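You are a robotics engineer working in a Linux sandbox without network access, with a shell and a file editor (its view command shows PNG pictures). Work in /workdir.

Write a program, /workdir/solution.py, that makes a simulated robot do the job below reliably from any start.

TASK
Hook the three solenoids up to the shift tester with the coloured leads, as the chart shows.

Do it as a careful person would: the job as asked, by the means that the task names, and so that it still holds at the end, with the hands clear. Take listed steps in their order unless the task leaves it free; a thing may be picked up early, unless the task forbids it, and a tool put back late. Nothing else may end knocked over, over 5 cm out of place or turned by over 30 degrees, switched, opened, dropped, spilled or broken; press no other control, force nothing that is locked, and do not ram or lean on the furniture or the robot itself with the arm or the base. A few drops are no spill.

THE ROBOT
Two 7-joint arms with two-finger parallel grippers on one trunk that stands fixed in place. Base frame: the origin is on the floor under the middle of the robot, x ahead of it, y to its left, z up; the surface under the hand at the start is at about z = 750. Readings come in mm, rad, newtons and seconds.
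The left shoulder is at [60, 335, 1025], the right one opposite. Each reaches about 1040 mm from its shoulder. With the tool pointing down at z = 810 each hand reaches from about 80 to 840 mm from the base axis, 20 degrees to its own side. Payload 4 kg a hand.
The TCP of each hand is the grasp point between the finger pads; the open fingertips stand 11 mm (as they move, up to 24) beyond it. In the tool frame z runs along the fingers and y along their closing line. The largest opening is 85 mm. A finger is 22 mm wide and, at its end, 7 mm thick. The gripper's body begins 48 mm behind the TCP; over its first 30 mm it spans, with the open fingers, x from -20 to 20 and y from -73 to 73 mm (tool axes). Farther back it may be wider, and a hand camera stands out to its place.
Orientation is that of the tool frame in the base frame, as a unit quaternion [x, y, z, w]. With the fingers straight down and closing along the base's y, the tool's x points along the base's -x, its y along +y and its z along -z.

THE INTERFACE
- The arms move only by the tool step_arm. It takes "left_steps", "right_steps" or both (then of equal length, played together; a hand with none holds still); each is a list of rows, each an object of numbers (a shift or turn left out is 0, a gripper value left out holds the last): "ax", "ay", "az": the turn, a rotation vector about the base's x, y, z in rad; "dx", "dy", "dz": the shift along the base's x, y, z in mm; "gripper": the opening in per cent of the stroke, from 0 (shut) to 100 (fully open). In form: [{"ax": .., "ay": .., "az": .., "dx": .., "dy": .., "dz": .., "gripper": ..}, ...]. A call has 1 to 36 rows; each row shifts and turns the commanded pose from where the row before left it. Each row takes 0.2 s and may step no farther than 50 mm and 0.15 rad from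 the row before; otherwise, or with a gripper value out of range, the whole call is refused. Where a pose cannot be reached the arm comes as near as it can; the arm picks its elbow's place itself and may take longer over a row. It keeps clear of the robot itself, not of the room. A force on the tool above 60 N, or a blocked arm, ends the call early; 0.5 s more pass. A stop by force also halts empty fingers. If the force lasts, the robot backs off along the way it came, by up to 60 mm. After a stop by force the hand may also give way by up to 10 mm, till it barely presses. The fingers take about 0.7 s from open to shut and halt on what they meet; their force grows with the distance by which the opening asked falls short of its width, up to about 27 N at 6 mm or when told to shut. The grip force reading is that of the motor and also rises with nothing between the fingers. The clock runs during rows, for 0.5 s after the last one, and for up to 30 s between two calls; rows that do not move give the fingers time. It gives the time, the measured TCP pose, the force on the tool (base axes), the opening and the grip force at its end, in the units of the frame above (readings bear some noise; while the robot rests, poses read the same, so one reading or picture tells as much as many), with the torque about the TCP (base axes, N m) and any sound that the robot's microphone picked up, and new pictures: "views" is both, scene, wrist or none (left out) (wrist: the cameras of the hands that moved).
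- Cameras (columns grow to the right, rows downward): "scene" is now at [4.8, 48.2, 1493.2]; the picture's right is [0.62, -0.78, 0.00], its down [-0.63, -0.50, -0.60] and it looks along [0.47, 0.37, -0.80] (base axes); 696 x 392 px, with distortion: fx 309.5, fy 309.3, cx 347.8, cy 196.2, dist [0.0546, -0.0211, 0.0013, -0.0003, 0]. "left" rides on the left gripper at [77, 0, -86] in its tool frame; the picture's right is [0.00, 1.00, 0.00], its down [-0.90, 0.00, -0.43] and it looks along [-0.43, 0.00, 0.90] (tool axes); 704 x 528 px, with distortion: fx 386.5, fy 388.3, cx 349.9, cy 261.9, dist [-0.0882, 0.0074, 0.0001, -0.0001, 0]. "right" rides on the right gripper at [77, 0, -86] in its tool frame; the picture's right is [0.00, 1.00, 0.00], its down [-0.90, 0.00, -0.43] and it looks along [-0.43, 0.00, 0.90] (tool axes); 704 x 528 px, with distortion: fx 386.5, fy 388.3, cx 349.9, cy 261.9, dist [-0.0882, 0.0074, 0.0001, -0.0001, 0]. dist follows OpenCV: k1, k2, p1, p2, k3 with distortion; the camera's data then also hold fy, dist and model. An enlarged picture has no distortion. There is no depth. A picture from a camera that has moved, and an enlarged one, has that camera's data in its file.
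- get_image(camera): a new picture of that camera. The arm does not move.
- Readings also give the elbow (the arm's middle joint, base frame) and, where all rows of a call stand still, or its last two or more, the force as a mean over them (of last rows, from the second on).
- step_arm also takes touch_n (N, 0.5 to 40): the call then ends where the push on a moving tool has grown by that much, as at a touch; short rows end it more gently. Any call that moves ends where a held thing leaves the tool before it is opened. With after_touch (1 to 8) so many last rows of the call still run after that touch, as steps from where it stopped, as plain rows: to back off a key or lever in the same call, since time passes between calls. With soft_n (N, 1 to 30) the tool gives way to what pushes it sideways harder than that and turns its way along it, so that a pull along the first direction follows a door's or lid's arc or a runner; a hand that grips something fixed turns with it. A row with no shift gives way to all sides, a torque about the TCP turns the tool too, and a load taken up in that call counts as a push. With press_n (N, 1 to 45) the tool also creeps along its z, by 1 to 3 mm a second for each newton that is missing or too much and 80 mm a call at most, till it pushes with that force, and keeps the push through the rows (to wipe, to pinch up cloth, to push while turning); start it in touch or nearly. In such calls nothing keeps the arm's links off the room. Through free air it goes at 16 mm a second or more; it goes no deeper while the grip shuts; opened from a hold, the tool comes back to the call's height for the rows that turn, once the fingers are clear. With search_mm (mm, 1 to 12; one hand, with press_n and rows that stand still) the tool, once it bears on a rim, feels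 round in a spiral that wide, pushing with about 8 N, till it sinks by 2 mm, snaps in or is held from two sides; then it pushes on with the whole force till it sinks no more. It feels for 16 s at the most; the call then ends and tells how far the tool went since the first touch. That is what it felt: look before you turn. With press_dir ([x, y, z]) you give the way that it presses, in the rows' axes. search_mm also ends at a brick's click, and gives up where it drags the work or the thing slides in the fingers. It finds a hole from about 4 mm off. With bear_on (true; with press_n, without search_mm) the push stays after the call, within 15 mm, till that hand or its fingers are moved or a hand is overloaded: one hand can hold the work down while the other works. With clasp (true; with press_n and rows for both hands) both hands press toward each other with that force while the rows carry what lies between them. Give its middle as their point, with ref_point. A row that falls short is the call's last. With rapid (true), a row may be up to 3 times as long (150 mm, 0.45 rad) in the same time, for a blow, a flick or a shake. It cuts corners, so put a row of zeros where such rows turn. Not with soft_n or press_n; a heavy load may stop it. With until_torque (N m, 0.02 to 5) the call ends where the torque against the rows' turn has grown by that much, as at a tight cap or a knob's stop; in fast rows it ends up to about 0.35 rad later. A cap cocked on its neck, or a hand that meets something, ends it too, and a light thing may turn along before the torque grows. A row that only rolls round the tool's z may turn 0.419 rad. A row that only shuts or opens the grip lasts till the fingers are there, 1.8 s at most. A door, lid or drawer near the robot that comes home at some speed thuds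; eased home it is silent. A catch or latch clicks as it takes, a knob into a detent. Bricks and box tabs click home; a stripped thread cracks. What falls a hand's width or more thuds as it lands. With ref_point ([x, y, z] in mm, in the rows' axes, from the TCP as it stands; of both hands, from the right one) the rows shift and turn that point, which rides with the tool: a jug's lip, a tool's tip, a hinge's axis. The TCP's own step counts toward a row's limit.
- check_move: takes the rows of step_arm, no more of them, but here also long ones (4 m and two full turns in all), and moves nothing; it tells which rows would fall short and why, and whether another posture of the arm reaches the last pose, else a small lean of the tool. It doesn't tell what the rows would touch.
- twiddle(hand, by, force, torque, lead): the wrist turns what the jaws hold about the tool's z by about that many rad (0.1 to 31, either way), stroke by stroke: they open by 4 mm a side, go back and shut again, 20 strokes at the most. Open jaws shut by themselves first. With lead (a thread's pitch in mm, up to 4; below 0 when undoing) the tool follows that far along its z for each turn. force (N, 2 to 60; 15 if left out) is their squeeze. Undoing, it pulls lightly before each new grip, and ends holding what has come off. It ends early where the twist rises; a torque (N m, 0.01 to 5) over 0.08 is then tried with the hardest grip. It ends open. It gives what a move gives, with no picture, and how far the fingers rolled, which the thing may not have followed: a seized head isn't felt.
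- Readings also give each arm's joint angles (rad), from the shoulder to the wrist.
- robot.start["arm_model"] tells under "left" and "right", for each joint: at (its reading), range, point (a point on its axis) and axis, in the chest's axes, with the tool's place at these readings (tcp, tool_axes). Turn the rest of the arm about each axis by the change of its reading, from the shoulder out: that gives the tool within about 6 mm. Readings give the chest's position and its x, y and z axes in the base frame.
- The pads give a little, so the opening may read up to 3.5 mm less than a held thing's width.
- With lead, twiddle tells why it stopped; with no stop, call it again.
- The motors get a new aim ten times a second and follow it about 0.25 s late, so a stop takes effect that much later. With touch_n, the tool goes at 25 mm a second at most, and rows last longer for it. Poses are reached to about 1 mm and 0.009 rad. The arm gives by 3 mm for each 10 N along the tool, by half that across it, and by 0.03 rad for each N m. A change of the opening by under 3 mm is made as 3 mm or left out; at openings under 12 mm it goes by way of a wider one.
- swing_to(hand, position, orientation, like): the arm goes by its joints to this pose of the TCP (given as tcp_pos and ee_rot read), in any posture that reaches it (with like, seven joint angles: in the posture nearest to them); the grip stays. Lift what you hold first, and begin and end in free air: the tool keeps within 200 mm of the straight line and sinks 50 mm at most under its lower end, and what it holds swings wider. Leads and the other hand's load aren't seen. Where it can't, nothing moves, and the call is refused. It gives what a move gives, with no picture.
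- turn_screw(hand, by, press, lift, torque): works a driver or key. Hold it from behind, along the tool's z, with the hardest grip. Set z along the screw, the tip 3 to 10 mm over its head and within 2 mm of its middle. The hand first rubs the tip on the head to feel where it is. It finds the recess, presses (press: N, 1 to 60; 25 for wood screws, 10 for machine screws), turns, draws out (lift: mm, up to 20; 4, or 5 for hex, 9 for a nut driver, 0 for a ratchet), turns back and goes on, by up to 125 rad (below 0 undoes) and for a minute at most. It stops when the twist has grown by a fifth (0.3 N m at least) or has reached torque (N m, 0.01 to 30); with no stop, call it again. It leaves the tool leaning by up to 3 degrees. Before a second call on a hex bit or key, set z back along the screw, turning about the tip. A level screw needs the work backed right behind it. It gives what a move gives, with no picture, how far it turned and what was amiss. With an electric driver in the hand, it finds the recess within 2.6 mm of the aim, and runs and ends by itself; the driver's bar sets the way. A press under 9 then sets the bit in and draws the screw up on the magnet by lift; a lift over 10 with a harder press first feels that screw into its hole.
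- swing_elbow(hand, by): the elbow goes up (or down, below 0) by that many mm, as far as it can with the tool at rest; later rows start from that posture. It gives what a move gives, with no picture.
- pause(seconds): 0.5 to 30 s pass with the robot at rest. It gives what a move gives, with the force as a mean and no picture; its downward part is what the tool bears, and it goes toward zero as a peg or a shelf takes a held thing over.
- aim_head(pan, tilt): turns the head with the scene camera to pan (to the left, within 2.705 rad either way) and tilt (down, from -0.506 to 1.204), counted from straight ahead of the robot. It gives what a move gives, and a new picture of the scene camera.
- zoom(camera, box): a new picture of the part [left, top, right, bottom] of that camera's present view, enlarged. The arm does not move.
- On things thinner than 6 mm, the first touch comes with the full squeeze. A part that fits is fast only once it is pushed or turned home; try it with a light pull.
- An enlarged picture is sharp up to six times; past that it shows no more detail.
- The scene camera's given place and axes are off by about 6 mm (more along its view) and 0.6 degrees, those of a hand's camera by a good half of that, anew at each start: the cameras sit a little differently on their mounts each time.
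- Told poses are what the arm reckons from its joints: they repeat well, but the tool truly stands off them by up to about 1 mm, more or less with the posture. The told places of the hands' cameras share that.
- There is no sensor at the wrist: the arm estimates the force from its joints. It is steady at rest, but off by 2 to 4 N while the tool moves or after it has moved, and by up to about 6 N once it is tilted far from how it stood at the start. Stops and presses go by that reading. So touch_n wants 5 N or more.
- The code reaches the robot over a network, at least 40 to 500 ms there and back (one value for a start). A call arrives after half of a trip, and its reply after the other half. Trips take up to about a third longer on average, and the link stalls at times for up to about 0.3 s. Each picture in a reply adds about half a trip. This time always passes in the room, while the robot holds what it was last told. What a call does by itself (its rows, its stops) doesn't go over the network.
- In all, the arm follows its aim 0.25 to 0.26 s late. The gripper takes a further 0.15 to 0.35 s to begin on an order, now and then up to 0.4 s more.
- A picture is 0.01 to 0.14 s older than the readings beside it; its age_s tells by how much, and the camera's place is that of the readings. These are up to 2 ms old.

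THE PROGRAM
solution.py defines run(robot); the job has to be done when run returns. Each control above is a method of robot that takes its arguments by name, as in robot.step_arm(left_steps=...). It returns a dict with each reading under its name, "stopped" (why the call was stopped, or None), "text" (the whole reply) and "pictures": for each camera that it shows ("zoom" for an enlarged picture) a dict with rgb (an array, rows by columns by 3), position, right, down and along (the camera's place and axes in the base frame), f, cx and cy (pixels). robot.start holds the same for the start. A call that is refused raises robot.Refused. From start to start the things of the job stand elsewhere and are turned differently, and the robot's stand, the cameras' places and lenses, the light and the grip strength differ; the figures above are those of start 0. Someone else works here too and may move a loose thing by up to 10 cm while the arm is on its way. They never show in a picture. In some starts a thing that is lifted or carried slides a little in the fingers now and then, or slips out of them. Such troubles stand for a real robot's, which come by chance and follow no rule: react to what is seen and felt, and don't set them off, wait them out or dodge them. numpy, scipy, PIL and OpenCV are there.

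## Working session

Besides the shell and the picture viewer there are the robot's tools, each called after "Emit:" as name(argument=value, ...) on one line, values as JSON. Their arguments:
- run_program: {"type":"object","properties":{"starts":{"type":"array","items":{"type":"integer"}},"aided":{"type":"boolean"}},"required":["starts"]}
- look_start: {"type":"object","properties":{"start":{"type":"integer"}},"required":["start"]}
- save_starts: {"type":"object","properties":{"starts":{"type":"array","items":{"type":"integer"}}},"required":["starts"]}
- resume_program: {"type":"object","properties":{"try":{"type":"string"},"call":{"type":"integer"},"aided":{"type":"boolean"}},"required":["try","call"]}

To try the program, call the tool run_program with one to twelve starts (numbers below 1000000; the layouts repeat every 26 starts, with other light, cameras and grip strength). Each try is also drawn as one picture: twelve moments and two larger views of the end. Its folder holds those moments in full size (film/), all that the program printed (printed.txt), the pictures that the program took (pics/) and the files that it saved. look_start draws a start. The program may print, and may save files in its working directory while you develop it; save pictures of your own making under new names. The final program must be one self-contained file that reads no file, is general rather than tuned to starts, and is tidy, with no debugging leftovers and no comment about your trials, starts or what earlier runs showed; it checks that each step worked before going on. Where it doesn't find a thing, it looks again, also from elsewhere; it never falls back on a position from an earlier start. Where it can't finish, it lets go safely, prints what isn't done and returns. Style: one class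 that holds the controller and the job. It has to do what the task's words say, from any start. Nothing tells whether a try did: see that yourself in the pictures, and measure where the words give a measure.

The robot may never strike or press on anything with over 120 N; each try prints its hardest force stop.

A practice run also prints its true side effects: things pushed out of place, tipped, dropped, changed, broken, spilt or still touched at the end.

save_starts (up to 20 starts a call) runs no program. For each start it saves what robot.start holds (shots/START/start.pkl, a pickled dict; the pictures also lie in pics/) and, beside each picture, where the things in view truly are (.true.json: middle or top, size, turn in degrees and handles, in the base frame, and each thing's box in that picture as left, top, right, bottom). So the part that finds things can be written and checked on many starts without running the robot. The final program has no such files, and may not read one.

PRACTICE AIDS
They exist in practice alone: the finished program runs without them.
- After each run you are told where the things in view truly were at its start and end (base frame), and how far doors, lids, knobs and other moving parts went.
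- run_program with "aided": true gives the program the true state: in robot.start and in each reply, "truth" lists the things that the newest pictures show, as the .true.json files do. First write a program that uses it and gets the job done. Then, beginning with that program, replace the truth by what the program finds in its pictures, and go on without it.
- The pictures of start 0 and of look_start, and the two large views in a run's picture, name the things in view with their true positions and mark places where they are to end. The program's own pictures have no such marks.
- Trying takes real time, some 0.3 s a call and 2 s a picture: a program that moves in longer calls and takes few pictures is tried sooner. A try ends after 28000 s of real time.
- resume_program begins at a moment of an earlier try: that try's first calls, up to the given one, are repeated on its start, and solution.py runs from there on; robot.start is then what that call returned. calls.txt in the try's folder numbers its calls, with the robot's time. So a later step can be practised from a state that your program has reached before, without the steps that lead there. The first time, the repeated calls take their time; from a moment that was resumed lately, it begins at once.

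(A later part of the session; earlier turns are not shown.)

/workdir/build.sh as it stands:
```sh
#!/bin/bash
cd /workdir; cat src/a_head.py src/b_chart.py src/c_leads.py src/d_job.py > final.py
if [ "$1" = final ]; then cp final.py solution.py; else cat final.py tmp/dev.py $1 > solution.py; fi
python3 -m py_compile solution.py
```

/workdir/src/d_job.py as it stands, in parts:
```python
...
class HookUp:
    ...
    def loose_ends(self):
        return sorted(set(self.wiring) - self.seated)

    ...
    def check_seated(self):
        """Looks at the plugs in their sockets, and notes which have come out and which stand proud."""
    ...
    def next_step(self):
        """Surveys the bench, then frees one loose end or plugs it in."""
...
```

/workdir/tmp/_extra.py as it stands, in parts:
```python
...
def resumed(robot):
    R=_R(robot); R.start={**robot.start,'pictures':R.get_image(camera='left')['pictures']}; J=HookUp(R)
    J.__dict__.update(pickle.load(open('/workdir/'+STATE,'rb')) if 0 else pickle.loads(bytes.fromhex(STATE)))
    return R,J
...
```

Emit:
resume_program(try="runs/049_start136", call=79)

```text
start 136: the program ran to its end; ended at 504 s after 216 calls; force stops 0; side effects: none; picture: runs/050_start136/film.png
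truly, at the start (base frame, mm): red test lead middle [601.0, 256.0, 754.0]; red round-pin plug middle [634.0, 459.0, 757.0], turned -16.0 degrees; red flat connector middle [592.0, 48.0, 757.0], turned 174.0 degrees; yellow test lead middle [609.0, 343.0, 753.0]; yellow round-pin plug middle [581.0, 551.0, 757.0], turned 7.0 degrees; yellow flat connector middle [635.0, 135.0, 757.0], turned -174.0 degrees; blue test lead middle [529.0, 297.0, 753.0]; blue round-pin plug middle [522.0, 508.0, 757.0], turned 2.0 degrees; blue flat connector middle [536.0, 87.0, 757.0], turned -178.0 degrees; scored rotor middle [570.0, -130.0, 787.0], turned -90.0 degrees; flange nut middle [550.0, -260.0, 801.0], turned -90.0 degrees
truly, at the end (base frame, mm): red test lead middle [561.0, 356.0, 775.0]; red round-pin plug middle [645.0, 490.0, 798.0], turned -90.0 degrees; red flat connector middle [645.0, 215.0, 798.0], turned -91.0 degrees; yellow test lead middle [560.0, 311.0, 777.0]; yellow round-pin plug middle [646.0, 445.0, 798.0], turned -90.0 degrees; yellow flat connector middle [645.0, 170.0, 798.0], turned -91.0 degrees; blue test lead middle [539.0, 340.0, 775.0]; blue round-pin plug middle [646.0, 400.0, 798.0], turned -90.0 degrees; blue flat connector middle [645.0, 260.0, 798.0], turned -90.0 degrees; hook-up chart middle [875.0, 341.0, 908.0], turned -89.0 degrees; pump cover middle [550.0, -310.0, 799.0], turned -90.0 degrees; new rotor middle [550.0, -310.0, 796.0], turned -90.0 degrees; flange nut middle [550.0, -260.0, 801.0], turned -90.0 degrees; scored rotor middle [570.0, -130.0, 787.0], turned -90.0 degrees; scrap tray middle [570.0, -510.0, 766.0], turned -90.0 degrees
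[] {}
```

```bash
cd /workdir && grep "^< try_end\|^> try_end\|^> nudge\|^> shift\|stands_out" runs/050_start136/log.txt | cut -c1-120
```

```text
> try_end (red, round) <[557.8, 447.8, 757.8] ypr[0.8, 0.0, 0.0]>
< try_end True <[557.8, 447.6, 757.8] ypr[0.82, 0.0, 0.0]> crowd 6
> shift_aside (yellow, round) <[588.4, 530.0, 757.8] ypr[1.16, 0.0, 0.0]>
> nudge (yellow, round) <[588.4, 530.0, 757.8] ypr[1.16, 0.0, 0.0]>
> try_end (yellow, flat) <[575.7, 144.2, 757.8] ypr[-0.942, 0.0, 0.0]>
< try_end True <[575.1, 144.3, 757.8] ypr[-0.942, 0.0, -0.0]> crowd 0
> try_end (yellow, round) <[571.6, 520.0, 757.8] ypr[1.3, 0.0, 0.0]>
< try_end True <[570.7, 520.7, 757.8] ypr[1.32, 0.0, 0.0]> crowd 0
> try_end (blue, flat) <[537.6, 84.9, 757.8] ypr[-1.542, 0.0, 0.0]>
< try_end True <[536.7, 84.8, 757.8] ypr[-1.542, 0.0, -0.0]> crowd 0
> try_end (blue, round) <[528.6, 542.9, 757.8] ypr[0.9, 0.0, 0.0]>
< try_end True <[528.1, 542.9, 757.8] ypr[0.9, 0.0, 0.0]> crowd 0
  < stands_out -0.20 
  < stands_out -0.60 
  < stands_out -0.60 
  < stands_out -0.60 
  < stands_out -0.60 
  < stands_out -0.30 
```

```bash
cd /workdir && grep -n "def free_early" -A24 src/d_job.py && cat > tmp/x15.py <<'EOF'
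def run(robot):
    R,J=resumed(robot); end=('red','round'); J.shifts[end]=1
    real=J.try_end
    J.try_end=lambda e: False if e==end and J.shifts[end]==1 else real(e)
    for _ in range(12):
        if J.loose_ends(): J.next_step()
    J.check_seated(); print(J.loose_ends(),J.proud)
EOF
tmp/mkres.sh 049_start136 0 tmp/x15.py
```

```text
567:    def free_early(self, end):
568-        """Makes room for an end that would be worse off once more leads are in; tells whether it did."""
569-        return self.shifts[end] < 3 and self.make_room(end, [self.shift_aside, self.nudge])
570-
571-    def next_step(self):
572-        """Surveys the bench, then frees one loose end or plugs it in."""
573-        loose = self.loose_ends()
574-        self.survey(loose)
575-        ends = sorted(self.plugs, key=self.rank)
576-        if any(self.free_early(end) for end in ends if self.is_cramped(end, self.plugs[end])):
577-            return
578-        for end in filter(self.is_due, ends):
579-            if self.try_end(end) or (self.exposure(end) and self.free_early(end)):
580-                return
581-        for end in sorted(loose, key=lambda end: self.shifts[end]):
582-            if self.make_room(end, [self.nudge, self.shift_aside]):
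583-                return
584-
585-    def work(self):
586-        """Does the job; tells what is left undone, or gives None."""
587-        self.go((RIGHT_REST, FINGERS_DOWN), hand="right")
588-        self.take_posture()
589-        if not self.find_units():
590-            return "the tester and the valve body were not found; nothing is hooked up"
591-        if not self.find_wiring():
```

Emit:
resume_program(try="runs/049_start136", call=79)

```text
start 136: the program ran to its end; ended at 531 s after 230 calls; force stops 0; side effects: none; picture: runs/051_start136/film.png
truly, at the start (base frame, mm): red test lead middle [601.0, 256.0, 754.0]; red round-pin plug middle [634.0, 459.0, 757.0], turned -16.0 degrees; red flat connector middle [592.0, 48.0, 757.0], turned 174.0 degrees; yellow test lead middle [609.0, 343.0, 753.0]; yellow round-pin plug middle [581.0, 551.0, 757.0], turned 7.0 degrees; yellow flat connector middle [635.0, 135.0, 757.0], turned -174.0 degrees; blue test lead middle [529.0, 297.0, 753.0]; blue round-pin plug middle [522.0, 508.0, 757.0], turned 2.0 degrees; blue flat connector middle [536.0, 87.0, 757.0], turned -178.0 degrees; scored rotor middle [570.0, -130.0, 787.0], turned -90.0 degrees; flange nut middle [550.0, -260.0, 801.0], turned -90.0 degrees
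truly, at the end (base frame, mm): red test lead middle [561.0, 356.0, 774.0]; red round-pin plug middle [646.0, 490.0, 798.0], turned -90.0 degrees; red flat connector middle [645.0, 215.0, 798.0], turned -91.0 degrees; yellow test lead middle [560.0, 311.0, 775.0]; yellow round-pin plug middle [645.0, 445.0, 797.0], turned -90.0 degrees; yellow flat connector middle [645.0, 170.0, 798.0], turned -91.0 degrees; blue test lead middle [539.0, 340.0, 775.0]; blue round-pin plug middle [646.0, 400.0, 798.0], turned -90.0 degrees; blue flat connector middle [645.0, 260.0, 798.0], turned -90.0 degrees; hook-up chart middle [875.0, 341.0, 908.0], turned -89.0 degrees; pump cover middle [550.0, -310.0, 799.0], turned -90.0 degrees; new rotor middle [550.0, -310.0, 796.0], turned -90.0 degrees; flange nut middle [550.0, -260.0, 801.0], turned -90.0 degrees; scored rotor middle [570.0, -130.0, 787.0], turned -90.0 degrees; scrap tray middle [570.0, -510.0, 766.0], turned -90.0 degrees
[] {}
```

```bash
cd /workdir && d=$(ls -d runs/0*_start136 | tail -1); echo $d; grep "^< try_end\|^> try_end\|^> nudge\|^> shift\|< plug_in\|stands_out" $d/log.txt | cut -c1-120; ./build.sh final
```

```text
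runs/051_start136
> nudge (red, round) <[557.7, 447.9, 757.8] ypr[0.8, 0.0, 0.0]>
> try_end (red, round) <[554.1, 433.3, 757.8] ypr[0.7, 0.0, 0.0]>
  < plug_in True
< try_end True <[554.1, 433.6, 757.8] ypr[0.68, 0.0, 0.0]> crowd 2
> shift_aside (yellow, round) <[588.2, 529.7, 757.8] ypr[1.16, 0.0, 0.0]>
> nudge (yellow, round) <[588.2, 529.7, 757.8] ypr[1.16, 0.0, 0.0]>
> try_end (yellow, flat) <[575.9, 144.3, 757.8] ypr[-0.962, 0.0, 0.0]>
  < plug_in True
< try_end True <[575.4, 144.4, 757.8] ypr[-0.942, 0.0, -0.0]> crowd 0
> try_end (yellow, round) <[570.7, 520.4, 757.8] ypr[1.3, 0.0, 0.0]>
  < plug_in True
< try_end True <[570.1, 521.0, 757.8] ypr[1.32, 0.0, 0.0]> crowd 0
> try_end (blue, flat) <[537.8, 85.0, 757.8] ypr[-1.542, 0.0, 0.0]>
  < plug_in True
< try_end True <[536.7, 85.1, 757.8] ypr[-1.542, 0.0, -0.0]> crowd 0
> try_end (blue, round) <[527.3, 545.7, 757.8] ypr[0.92, 0.0, 0.0]>
  < plug_in True
< try_end True <[527.1, 545.9, 757.8] ypr[0.92, 0.0, 0.0]> crowd 0
  < stands_out -0.70 
  < stands_out -0.70 
  < stands_out -0.30 
  < stands_out -0.20 
  < stands_out -0.20 
  < stands_out -0.50 
```

```bash
cd /workdir && rm -rf tmp/src_v9 && cp -r src tmp/src_v9 && cp final.py tmp/final_v9.py && cmp final.py solution.py && awk 'length>120' solution.py; grep -c "pickle\|_LOG\|truth" solution.py
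```

```text
0
```

Emit:
run_program(starts=[140,141,142,143,144,145,146,147,148,149,150,151])

```text
start 140: the program ran to its end; ended at 556 s after 310 calls; force stops 0; side effects: none; picture: runs/052_start140/film.png
truly, at the start (base frame, mm): red test lead middle [581.0, 423.0, 754.0]; red round-pin plug middle [527.0, 617.0, 757.0], turned 5.0 degrees; red flat connector middle [596.0, 232.0, 758.0], turned 160.0 degrees; yellow test lead middle [577.0, 410.0, 754.0]; yellow round-pin plug middle [629.0, 615.0, 757.0], turned -14.0 degrees; yellow flat connector middle [532.0, 204.0, 757.0], turned 170.0 degrees; blue test lead middle [604.0, 339.0, 755.0]; blue round-pin plug middle [559.0, 539.0, 758.0], turned 3.0 degrees; blue flat connector middle [662.0, 141.0, 757.0], turned -169.0 degrees; scored rotor middle [620.0, -130.0, 787.0], turned -90.0 degrees; flange nut middle [600.0, -260.0, 801.0], turned -90.0 degrees
truly, at the end (base frame, mm): red test lead middle [615.0, 356.0, 772.0]; red round-pin plug middle [695.0, 490.0, 798.0], turned -89.0 degrees; red flat connector middle [695.0, 215.0, 798.0], turned -91.0 degrees; yellow test lead middle [615.0, 318.0, 775.0]; yellow round-pin plug middle [696.0, 445.0, 798.0], turned -90.0 degrees; yellow flat connector middle [695.0, 170.0, 798.0], turned -91.0 degrees; blue test lead middle [612.0, 359.0, 771.0]; blue round-pin plug middle [696.0, 400.0, 798.0], turned -90.0 degrees; blue flat connector middle [695.0, 259.0, 798.0], turned -88.0 degrees; hook-up chart middle [936.0, 348.0, 908.0], turned -89.0 degrees; scored rotor middle [620.0, -130.0, 787.0], turned -90.0 degrees; pump cover middle [600.0, -310.0, 799.0], turned -90.0 degrees; new rotor middle [600.0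, -310.0, 796.0], turned -90.0 degrees; flange nut middle [600.0, -260.0, 801.0], turned -90.0 degrees
All three leads are hooked up as the chart shows.

start 141: the program ran to its end; ended at 589 s after 336 calls; force stops 0; side effects: none; picture: runs/052_start141/film.png
truly, at the start (base frame, mm): red test lead middle [623.0, 291.0, 754.0]; red round-pin plug middle [583.0, 497.0, 757.0], turned 10.0 degrees; red flat connector middle [659.0, 85.0, 757.0], turned -173.0 degrees; yellow test lead middle [465.0, 379.0, 753.0]; yellow round-pin plug middle [466.0, 590.0, 757.0], turned 0.0 degrees; yellow flat connector middle [464.0, 168.0, 757.0], turned 180.0 degrees; blue test lead middle [628.0, 390.0, 753.0]; blue round-pin plug middle [625.0, 600.0, 757.0], turned 0.0 degrees; blue flat connector middle [615.0, 182.0, 757.0], turned 175.0 degrees; pump cover middle [550.0, -310.0, 799.0], turned -90.0 degrees; scrap tray middle [570.0, -510.0, 766.0], turned -90.0 degrees; new rotor middle [550.0, -310.0, 796.0], turned -90.0 degrees; flange nut middle [550.0, -260.0, 801.0], turned -90.0 degrees; leaflet middle [809.0, -310.0, 883.0], turned -90.0 degrees; scored rotor middle [570.0, -130.0, 787.0], turned -90.0 degrees
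truly, at the end (base frame, mm): red test lead middle [558.0, 353.0, 782.0]; red round-pin plug middle [645.0, 490.0, 798.0], turned -89.0 degrees; red flat connector middle [645.0, 215.0, 798.0], turned -91.0 degrees; yellow test lead middle [558.0, 311.0, 785.0]; yellow round-pin plug middle [646.0, 445.0, 798.0], turned -90.0 degrees; yellow flat connector middle [645.0, 170.0, 798.0], turned -90.0 degrees; blue test lead middle [539.0, 324.0, 776.0]; blue round-pin plug middle [646.0, 400.0, 798.0], turned 90.0 degrees; blue flat connector middle [645.0, 260.0, 798.0], turned 90.0 degrees; hook-up chart middle [885.0, 364.0, 908.0], turned -89.0 degrees; pump cover middle [550.0, -310.0, 799.0], turned -90.0 degrees; new rotor middle [550.0, -310.0, 796.0], turned -90.0 degrees; flange nut middle [550.0, -260.0, 801.0], turned -90.0 degrees; scored rotor middle [570.0, -130.0, 787.0], turned -90.0 degrees; scrap tray middle [570.0, -510.0, 766.0], turned -90.0 degrees
All three leads are hooked up as the chart shows.

start 142: the program ran to its end; ended at 602 s after 307 calls; force stops 0; side effects: none; picture: runs/052_start142/film.png
truly, at the start (base frame, mm): red test lead middle [647.0, 404.0, 753.0]; red round-pin plug middle [643.0, 615.0, 757.0], turned 1.0 degrees; red flat connector middle [652.0, 194.0, 757.0], turned -179.0 degrees; yellow test lead middle [495.0, 295.0, 753.0]; yellow round-pin plug middle [491.0, 506.0, 757.0], turned 1.0 degrees; yellow flat connector middle [499.0, 84.0, 757.0], turned -179.0 degrees; blue test lead middle [542.0, 279.0, 753.0]; blue round-pin plug middle [533.0, 489.0, 757.0], turned 3.0 degrees; blue flat connector middle [551.0, 68.0, 757.0], turned -177.0 degrees; scored rotor middle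 [570.0, -130.0, 787.0], turned -90.0 degrees; flange nut middle [550.0, -260.0, 801.0], turned -90.0 degrees
truly, at the end (base frame, mm): red test lead middle [561.0, 356.0, 774.0]; red round-pin plug middle [646.0, 490.0, 798.0], turned -89.0 degrees; red flat connector middle [645.0, 215.0, 798.0], turned -90.0 degrees; yellow test lead middle [558.0, 311.0, 783.0]; yellow round-pin plug middle [646.0, 445.0, 798.0], turned -89.0 degrees; yellow flat connector middle [645.0, 170.0, 798.0], turned -91.0 degrees; blue test lead middle [540.0, 341.0, 773.0]; blue round-pin plug middle [646.0, 400.0, 798.0], turned -90.0 degrees; blue flat connector middle [645.0, 260.0, 798.0], turned -90.0 degrees; hook-up chart middle [885.0, 307.0, 908.0], turned -91.0 degrees; pump cover middle [550.0, -310.0, 799.0], turned -90.0 degrees; new rotor middle [550.0, -310.0, 796.0], turned -90.0 degrees; flange nut middle [550.0, -260.0, 801.0], turned -90.0 degrees; scored rotor middle [570.0, -130.0, 787.0], turned -90.0 degrees; scrap tray middle [570.0, -510.0, 766.0], turned -90.0 degrees
All three leads are hooked up as the chart shows.

start 143: the program ran to its end; ended at 451 s after 270 calls; force stops 0; side effects: none; picture: runs/052_start143/film.png
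truly, at the start (base frame, mm): red test lead middle [566.0, 417.0, 753.0]; red round-pin plug middle [562.0, 627.0, 757.0], turned 1.0 degrees; red flat connector middle [570.0, 206.0, 757.0], turned -179.0 degrees; yellow test lead middle [442.0, 373.0, 753.0]; yellow round-pin plug middle [482.0, 580.0, 757.0], turned -11.0 degrees; yellow flat connector middle [403.0, 167.0, 757.0], turned 169.0 degrees; blue test lead middle [509.0, 306.0, 753.0]; blue round-pin plug middle [544.0, 514.0, 757.0], turned -10.0 degrees; blue flat connector middle [473.0, 99.0, 757.0], turned 170.0 degrees; scored rotor middle [570.0, -130.0, 787.0], turned -90.0 degrees
truly, at the end (base frame, mm): red test lead middle [561.0, 357.0, 775.0]; red round-pin plug middle [645.0, 490.0, 798.0], turned -90.0 degrees; red flat connector middle [645.0, 215.0, 798.0], turned -91.0 degrees; yellow test lead middle [558.0, 313.0, 782.0]; yellow round-pin plug middle [646.0, 445.0, 798.0], turned -90.0 degrees; yellow flat connector middle [645.0, 171.0, 798.0], turned -92.0 degrees; blue test lead middle [539.0, 341.0, 773.0]; blue round-pin plug middle [645.0, 400.0, 798.0], turned -90.0 degrees; blue flat connector middle [645.0, 260.0, 798.0], turned -90.0 degrees; hook-up chart middle [884.0, 258.0, 908.0], turned -89.0 degrees; pump cover middle [550.0, -310.0, 799.0], turned -90.0 degrees; new rotor middle [550.0, -310.0, 796.0], turned -90.0 degrees; flange nut middle [550.0, -260.0, 801.0], turned -90.0 degrees; scored rotor middle [570.0, -130.0, 787.0], turned -90.0 degrees; scrap tray middle [570.0, -510.0, 766.0], turned -90.0 degrees
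All three leads are hooked up as the chart shows.

start 144: the program ran to its end; ended at 468 s after 267 calls; force stops 0; side effects: none; picture: runs/052_start144/film.png
truly, at the start (base frame, mm): red test lead middle [647.0, 415.0, 753.0]; red round-pin plug middle [623.0, 625.0, 757.0], turned 7.0 degrees; red flat connector middle [671.0, 206.0, 757.0], turned -173.0 degrees; yellow test lead middle [510.0, 365.0, 753.0]; yellow round-pin plug middle [483.0, 574.0, 757.0], turned 8.0 degrees; yellow flat connector middle [538.0, 156.0, 758.0], turned -171.0 degrees; blue test lead middle [548.0, 305.0, 753.0]; blue round-pin plug middle [608.0, 508.0, 757.0], turned -16.0 degrees; blue flat connector middle [489.0, 104.0, 757.0], turned 164.0 degrees; scored rotor middle [620.0, -130.0, 787.0], turned -90.0 degrees; flange nut middle [600.0, -260.0, 801.0], turned -90.0 degrees
truly, at the end (base frame, mm): red test lead middle [612.0, 357.0, 772.0]; red round-pin plug middle [695.0, 490.0, 798.0], turned -89.0 degrees; red flat connector middle [695.0, 215.0, 798.0], turned -91.0 degrees; yellow test lead middle [612.0, 314.0, 772.0]; yellow round-pin plug middle [695.0, 445.0, 798.0], turned -90.0 degrees; yellow flat connector middle [695.0, 170.0, 797.0], turned -90.0 degrees; blue test lead middle [611.0, 344.0, 773.0]; blue round-pin plug middle [696.0, 400.0, 798.0], turned -90.0 degrees; blue flat connector middle [695.0, 260.0, 798.0], turned -89.0 degrees; hook-up chart middle [943.0, 281.0, 908.0], turned -90.0 degrees; scored rotor middle [620.0, -130.0, 787.0], turned -90.0 degrees; pump cover middle [600.0, -310.0, 799.0], turned -90.0 degrees; new rotor middle [600.0, -310.0, 796.0], turned -90.0 degrees; flange nut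 middle [600.0, -260.0, 801.0], turned -90.0 degrees
All three leads are hooked up as the chart shows.

start 145: the program ran to its end; ended at 456 s after 276 calls; force stops 0; side effects: none; picture: runs/052_start145/film.png
truly, at the start (base frame, mm): red test lead middle [594.0, 423.0, 753.0]; red round-pin plug middle [566.0, 632.0, 757.0], turned 8.0 degrees; red flat connector middle [622.0, 215.0, 757.0], turned -172.0 degrees; yellow test lead middle [466.0, 449.0, 753.0]; yellow round-pin plug middle [506.0, 655.0, 757.0], turned -11.0 degrees; yellow flat connector middle [425.0, 242.0, 757.0], turned 169.0 degrees; blue test lead middle [535.0, 265.0, 753.0]; blue round-pin plug middle [556.0, 475.0, 757.0], turned -6.0 degrees; blue flat connector middle [514.0, 56.0, 757.0], turned 174.0 degrees; scored rotor middle [570.0, -130.0, 787.0], turned -90.0 degrees
truly, at the end (base frame, mm): red test lead middle [562.0, 356.0, 773.0]; red round-pin plug middle [646.0, 490.0, 798.0], turned -90.0 degrees; red flat connector middle [645.0, 215.0, 798.0], turned -90.0 degrees; yellow test lead middle [558.0, 311.0, 783.0]; yellow round-pin plug middle [646.0, 445.0, 798.0], turned -90.0 degrees; yellow flat connector middle [645.0, 170.0, 798.0], turned -90.0 degrees; blue test lead middle [539.0, 339.0, 773.0]; blue round-pin plug middle [645.0, 400.0, 798.0], turned -90.0 degrees; blue flat connector middle [645.0, 260.0, 798.0], turned -89.0 degrees; hook-up chart middle [887.0, 304.0, 908.0], turned -89.0 degrees; pump cover middle [550.0, -310.0, 799.0], turned -90.0 degrees; new rotor middle [550.0, -310.0, 796.0], turned -90.0 degrees; flange nut middle [550.0, -260.0, 801.0], turned -90.0 degrees; scored rotor middle [570.0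, -130.0, 787.0], turned -90.0 degrees; scrap tray middle [570.0, -510.0, 766.0], turned -90.0 degrees
All three leads are hooked up as the chart shows.

start 146: the program ran to its end; ended at 478 s after 298 calls; force stops 0; side effects: none; picture: runs/052_start146/film.png
truly, at the start (base frame, mm): red test lead middle [629.0, 412.0, 753.0]; red round-pin plug middle [610.0, 622.0, 757.0], turned 5.0 degrees; red flat connector middle [644.0, 202.0, 757.0], turned -175.0 degrees; yellow test lead middle [487.0, 424.0, 753.0]; yellow round-pin plug middle [465.0, 633.0, 757.0], turned 6.0 degrees; yellow flat connector middle [510.0, 214.0, 757.0], turned -174.0 degrees; blue test lead middle [574.0, 269.0, 753.0]; blue round-pin plug middle [563.0, 480.0, 757.0], turned 9.0 degrees; blue flat connector middle [558.0, 61.0, 757.0], turned 174.0 degrees; scored rotor middle [570.0, -130.0, 787.0], turned -90.0 degrees; flange nut middle [550.0, -260.0, 801.0], turned -90.0 degrees; pump cover middle [550.0, -310.0, 799.0], turned -90.0 degrees
truly, at the end (base frame, mm): red test lead middle [559.0, 354.0, 780.0]; red round-pin plug middle [645.0, 490.0, 798.0], turned -89.0 degrees; red flat connector middle [645.0, 215.0, 798.0], turned -91.0 degrees; yellow test lead middle [559.0, 311.0, 782.0]; yellow round-pin plug middle [646.0, 445.0, 798.0], turned -90.0 degrees; yellow flat connector middle [645.0, 170.0, 798.0], turned -90.0 degrees; blue test lead middle [540.0, 342.0, 773.0]; blue round-pin plug middle [646.0, 400.0, 798.0], turned -90.0 degrees; blue flat connector middle [645.0, 260.0, 798.0], turned -90.0 degrees; hook-up chart middle [888.0, 347.0, 908.0], turned -89.0 degrees; pump cover middle [550.0, -310.0, 799.0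], turned -90.0 degrees; new rotor middle [550.0, -310.0, 796.0], turned -90.0 degrees; flange nut middle [550.0, -260.0, 801.0], turned -90.0 degrees; scored rotor middle [570.0, -130.0, 787.0], turned -90.0 degrees; scrap tray middle [570.0, -510.0, 766.0], turned -90.0 degrees
All three leads are hooked up as the chart shows.

start 147: the program ran to its end; ended at 518 s after 307 calls; force stops 0; side effects: none; picture: runs/052_start147/film.png
truly, at the start (base frame, mm): red test lead middle [709.0, 256.0, 753.0]; red round-pin plug middle [674.0, 464.0, 757.0], turned 9.0 degrees; red flat connector middle [743.0, 49.0, 757.0], turned -171.0 degrees; yellow test lead middle [483.0, 385.0, 753.0]; yellow round-pin plug middle [442.0, 591.0, 757.0], turned 11.0 degrees; yellow flat connector middle [525.0, 178.0, 757.0], turned -169.0 degrees; blue test lead middle [640.0, 351.0, 753.0]; blue round-pin plug middle [593.0, 556.0, 757.0], turned 13.0 degrees; blue flat connector middle [687.0, 146.0, 757.0], turned -167.0 degrees; scrap tray middle [620.0, -510.0, 766.0], turned -90.0 degrees; pump cover middle [600.0, -310.0, 799.0], turned -90.0 degrees; new rotor middle [600.0, -310.0, 796.0], turned -90.0 degrees; flange nut middle [600.0, -260.0, 801.0], turned -90.0 degrees; leaflet middle [859.0, -310.0, 883.0], turned -90.0 degrees
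truly, at the end (base frame, mm): red test lead middle [609.0, 355.0, 779.0]; red round-pin plug middle [695.0, 490.0, 798.0], turned -90.0 degrees; red flat connector middle [695.0, 215.0, 798.0], turned -90.0 degrees; yellow test lead middle [609.0, 311.0, 782.0]; yellow round-pin plug middle [696.0, 445.0, 798.0], turned -90.0 degrees; yellow flat connector middle [695.0, 170.0, 798.0], turned -90.0 degrees; blue test lead middle [590.0, 341.0, 773.0]; blue round-pin plug middle [696.0, 400.0, 798.0], turned -90.0 degrees; blue flat connector middle [695.0, 260.0, 798.0], turned -90.0 degrees; hook-up chart middle [931.0, 331.0, 908.0], turned -89.0 degrees; scored rotor middle [620.0, -130.0, 787.0], turned -90.0 degrees; pump cover middle [600.0, -310.0, 799.0], turned -90.0 degrees; new rotor middle [600.0, -310.0, 796.0], turned -90.0 degrees; flange nut middle [600.0, -260.0, 801.0], turned -90.0 degrees
All three leads are hooked up as the chart shows.

start 148: the program ran to its end; ended at 490 s after 269 calls; force stops 0; side effects: none; picture: runs/052_start148/film.png
truly, at the start (base frame, mm): red test lead middle [614.0, 440.0, 753.0]; red round-pin plug middle [633.0, 650.0, 757.0], turned -5.0 degrees; red flat connector middle [595.0, 231.0, 757.0], turned 175.0 degrees; yellow test lead middle [428.0, 382.0, 754.0]; yellow round-pin plug middle [496.0, 581.0, 757.0], turned -21.0 degrees; yellow flat connector middle [381.0, 177.0, 757.0], turned 172.0 degrees; blue test lead middle [474.0, 434.0, 753.0]; blue round-pin plug middle [414.0, 636.0, 757.0], turned 13.0 degrees; blue flat connector middle [524.0, 232.0, 757.0], turned -165.0 degrees; scored rotor middle [570.0, -130.0, 787.0], turned -90.0 degrees; flange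 nut middle [550.0, -260.0, 801.0], turned -90.0 degrees
truly, at the end (base frame, mm): red test lead middle [561.0, 356.0, 775.0]; red round-pin plug middle [646.0, 490.0, 798.0], turned -90.0 degrees; red flat connector middle [645.0, 215.0, 798.0], turned -90.0 degrees; yellow test lead middle [559.0, 311.0, 781.0]; yellow round-pin plug middle [645.0, 445.0, 798.0], turned -90.0 degrees; yellow flat connector middle [645.0, 170.0, 798.0], turned -91.0 degrees; blue test lead middle [539.0, 341.0, 774.0]; blue round-pin plug middle [645.0, 400.0, 798.0], turned -90.0 degrees; blue flat connector middle [645.0, 260.0, 798.0], turned -89.0 degrees; hook-up chart middle [892.0, 330.0, 908.0], turned -89.0 degrees; pump cover middle [550.0, -310.0, 799.0], turned -90.0 degrees; new rotor middle [550.0, -310.0, 796.0], turned -90.0 degrees; flange nut middle [550.0, -260.0, 801.0], turned -90.0 degrees; scored rotor middle [570.0, -130.0, 787.0], turned -90.0 degrees; scrap tray middle [570.0, -510.0, 766.0], turned -90.0 degrees
All three leads are hooked up as the chart shows.

start 149: the program ran to its end; ended at 503 s after 314 calls; force stops 0; side effects: none; picture: runs/052_start149/film.png
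truly, at the start (base frame, mm): red test lead middle [581.0, 300.0, 753.0]; red round-pin plug middle [568.0, 511.0, 757.0], turned 4.0 degrees; red flat connector middle [594.0, 90.0, 757.0], turned -176.0 degrees; yellow test lead middle [474.0, 448.0, 753.0]; yellow round-pin plug middle [517.0, 654.0, 757.0], turned -12.0 degrees; yellow flat connector middle [432.0, 242.0, 757.0], turned 168.0 degrees; blue test lead middle [641.0, 389.0, 753.0]; blue round-pin plug middle [665.0, 598.0, 757.0], turned -9.0 degrees; blue flat connector middle [618.0, 179.0, 757.0], turned 174.0 degrees; pump cover middle [550.0, -310.0, 799.0], turned -90.0 degrees; scrap tray middle [570.0, -510.0, 766.0], turned -90.0 degrees; new rotor middle [550.0, -310.0, 796.0], turned -90.0 degrees; flange nut middle [550.0, -260.0, 801.0], turned -90.0 degrees; leaflet middle [809.0, -310.0, 883.0], turned -90.0 degrees; scored rotor middle [570.0, -130.0, 787.0], turned -90.0 degrees
truly, at the end (base frame, mm): red test lead middle [561.0, 356.0, 776.0]; red round-pin plug middle [646.0, 490.0, 798.0], turned -90.0 degrees; red flat connector middle [645.0, 215.0, 798.0], turned -91.0 degrees; yellow test lead middle [558.0, 311.0, 783.0]; yellow round-pin plug middle [645.0, 445.0, 798.0], turned -89.0 degrees; yellow flat connector middle [645.0, 170.0, 798.0], turned -90.0 degrees; blue test lead middle [539.0, 341.0, 774.0]; blue round-pin plug middle [646.0, 400.0, 798.0], turned -90.0 degrees; blue flat connector middle [645.0, 260.0, 798.0], turned -90.0 degrees; hook-up chart middle [878.0, 310.0, 908.0], turned -89.0 degrees; pump cover middle [550.0, -310.0, 799.0], turned -90.0 degrees; new rotor middle [550.0, -310.0, 796.0], turned -90.0 degrees; flange nut middle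 [550.0, -260.0, 801.0], turned -90.0 degrees; scored rotor middle [570.0, -130.0, 787.0], turned -90.0 degrees; scrap tray middle [570.0, -510.0, 766.0], turned -90.0 degrees
All three leads are hooked up as the chart shows.

start 150: the program ran to its end; ended at 484 s after 318 calls; force stops 0; side effects: none; picture: runs/052_start150/film.png
truly, at the start (base frame, mm): red test lead middle [674.0, 270.0, 754.0]; red round-pin plug middle [638.0, 478.0, 757.0], turned 13.0 degrees; red flat connector middle [701.0, 62.0, 757.0], turned -172.0 degrees; yellow test lead middle [555.0, 225.0, 753.0]; yellow round-pin plug middle [533.0, 435.0, 757.0], turned 6.0 degrees; yellow flat connector middle [577.0, 16.0, 757.0], turned -174.0 degrees; blue test lead middle [635.0, 370.0, 754.0]; blue round-pin plug middle [584.0, 573.0, 757.0], turned 15.0 degrees; blue flat connector middle [677.0, 165.0, 757.0], turned -172.0 degrees; scrap tray middle [620.0, -510.0, 766.0], turned -90.0 degrees; pump cover middle [600.0, -310.0, 799.0], turned -90.0 degrees; new rotor middle [600.0, -310.0, 796.0], turned -90.0 degrees; flange nut middle [600.0, -260.0, 801.0], turned -90.0 degrees; leaflet middle [859.0, -310.0, 883.0], turned -90.0 degrees
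truly, at the end (base frame, mm): red test lead middle [613.0, 354.0, 775.0]; red round-pin plug middle [696.0, 490.0, 798.0], turned -90.0 degrees; red flat connector middle [695.0, 215.0, 798.0], turned -92.0 degrees; yellow test lead middle [614.0, 311.0, 780.0]; yellow round-pin plug middle [696.0, 445.0, 798.0], turned -91.0 degrees; yellow flat connector middle [695.0, 170.0, 798.0], turned -90.0 degrees; blue test lead middle [592.0, 347.0, 772.0]; blue round-pin plug middle [696.0, 400.0, 798.0], turned -90.0 degrees; blue flat connector middle [695.0, 260.0, 798.0], turned -90.0 degrees; hook-up chart middle [939.0, 346.0, 908.0], turned -89.0 degrees; scored rotor middle [620.0, -130.0, 787.0], turned -90.0 degrees; pump cover middle [600.0, -310.0, 799.0], turned -90.0 degrees; new rotor middle [600.0, -310.0, 796.0], turned -90.0 degrees; flange nut middle [600.0, -260.0, 801.0], turned -90.0 degrees
All three leads are hooked up as the chart shows.

start 151: the program ran to its end; ended at 683 s after 360 calls; force stops 0; side effects: none; picture: runs/052_start151/film.png
truly, at the start (base frame, mm): red test lead middle [595.0, 296.0, 753.0]; red round-pin plug middle [577.0, 496.0, 757.0], turned -10.0 degrees; red flat connector middle [610.0, 95.0, 757.0], turned 172.0 degrees; yellow test lead middle [441.0, 421.0, 753.0]; yellow round-pin plug middle [470.0, 630.0, 757.0], turned -8.0 degrees; yellow flat connector middle [412.0, 212.0, 757.0], turned 172.0 degrees; blue test lead middle [597.0, 373.0, 754.0]; blue round-pin plug middle [639.0, 580.0, 757.0], turned -12.0 degrees; blue flat connector middle [546.0, 170.0, 757.0], turned 167.0 degrees; pump cover middle [550.0, -310.0, 799.0], turned -90.0 degrees; scrap tray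 middle [570.0, -510.0, 766.0], turned -90.0 degrees; new rotor middle [550.0, -310.0, 796.0], turned -90.0 degrees; flange nut middle [550.0, -260.0, 801.0], turned -90.0 degrees; leaflet middle [809.0, -310.0, 883.0], turned -90.0 degrees; scored rotor middle [570.0, -130.0, 787.0], turned -90.0 degrees
truly, at the end (base frame, mm): red test lead middle [562.0, 352.0, 778.0]; red round-pin plug middle [646.0, 490.0, 798.0], turned -89.0 degrees; red flat connector middle [645.0, 215.0, 798.0], turned -91.0 degrees; yellow test lead middle [560.0, 311.0, 779.0]; yellow round-pin plug middle [646.0, 445.0, 798.0], turned -90.0 degrees; yellow flat connector middle [645.0, 170.0, 798.0], turned -90.0 degrees; blue test lead middle [540.0, 343.0, 773.0]; blue round-pin plug middle [646.0, 400.0, 798.0], turned -90.0 degrees; blue flat connector middle [645.0, 260.0, 798.0], turned -90.0 degrees; hook-up chart middle [885.0, 308.0, 908.0], turned -91.0 degrees; pump cover middle [550.0, -310.0, 799.0], turned -90.0 degrees; new rotor middle [550.0, -310.0, 796.0], turned -90.0 degrees; flange nut middle [550.0, -260.0, 801.0], turned -90.0 degrees; scored rotor middle [570.0, -130.0, 787.0], turned -90.0 degrees; scrap tray middle [570.0, -510.0, 766.0], turned -90.0 degrees
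All three leads are hooked up as the chart shows.
```

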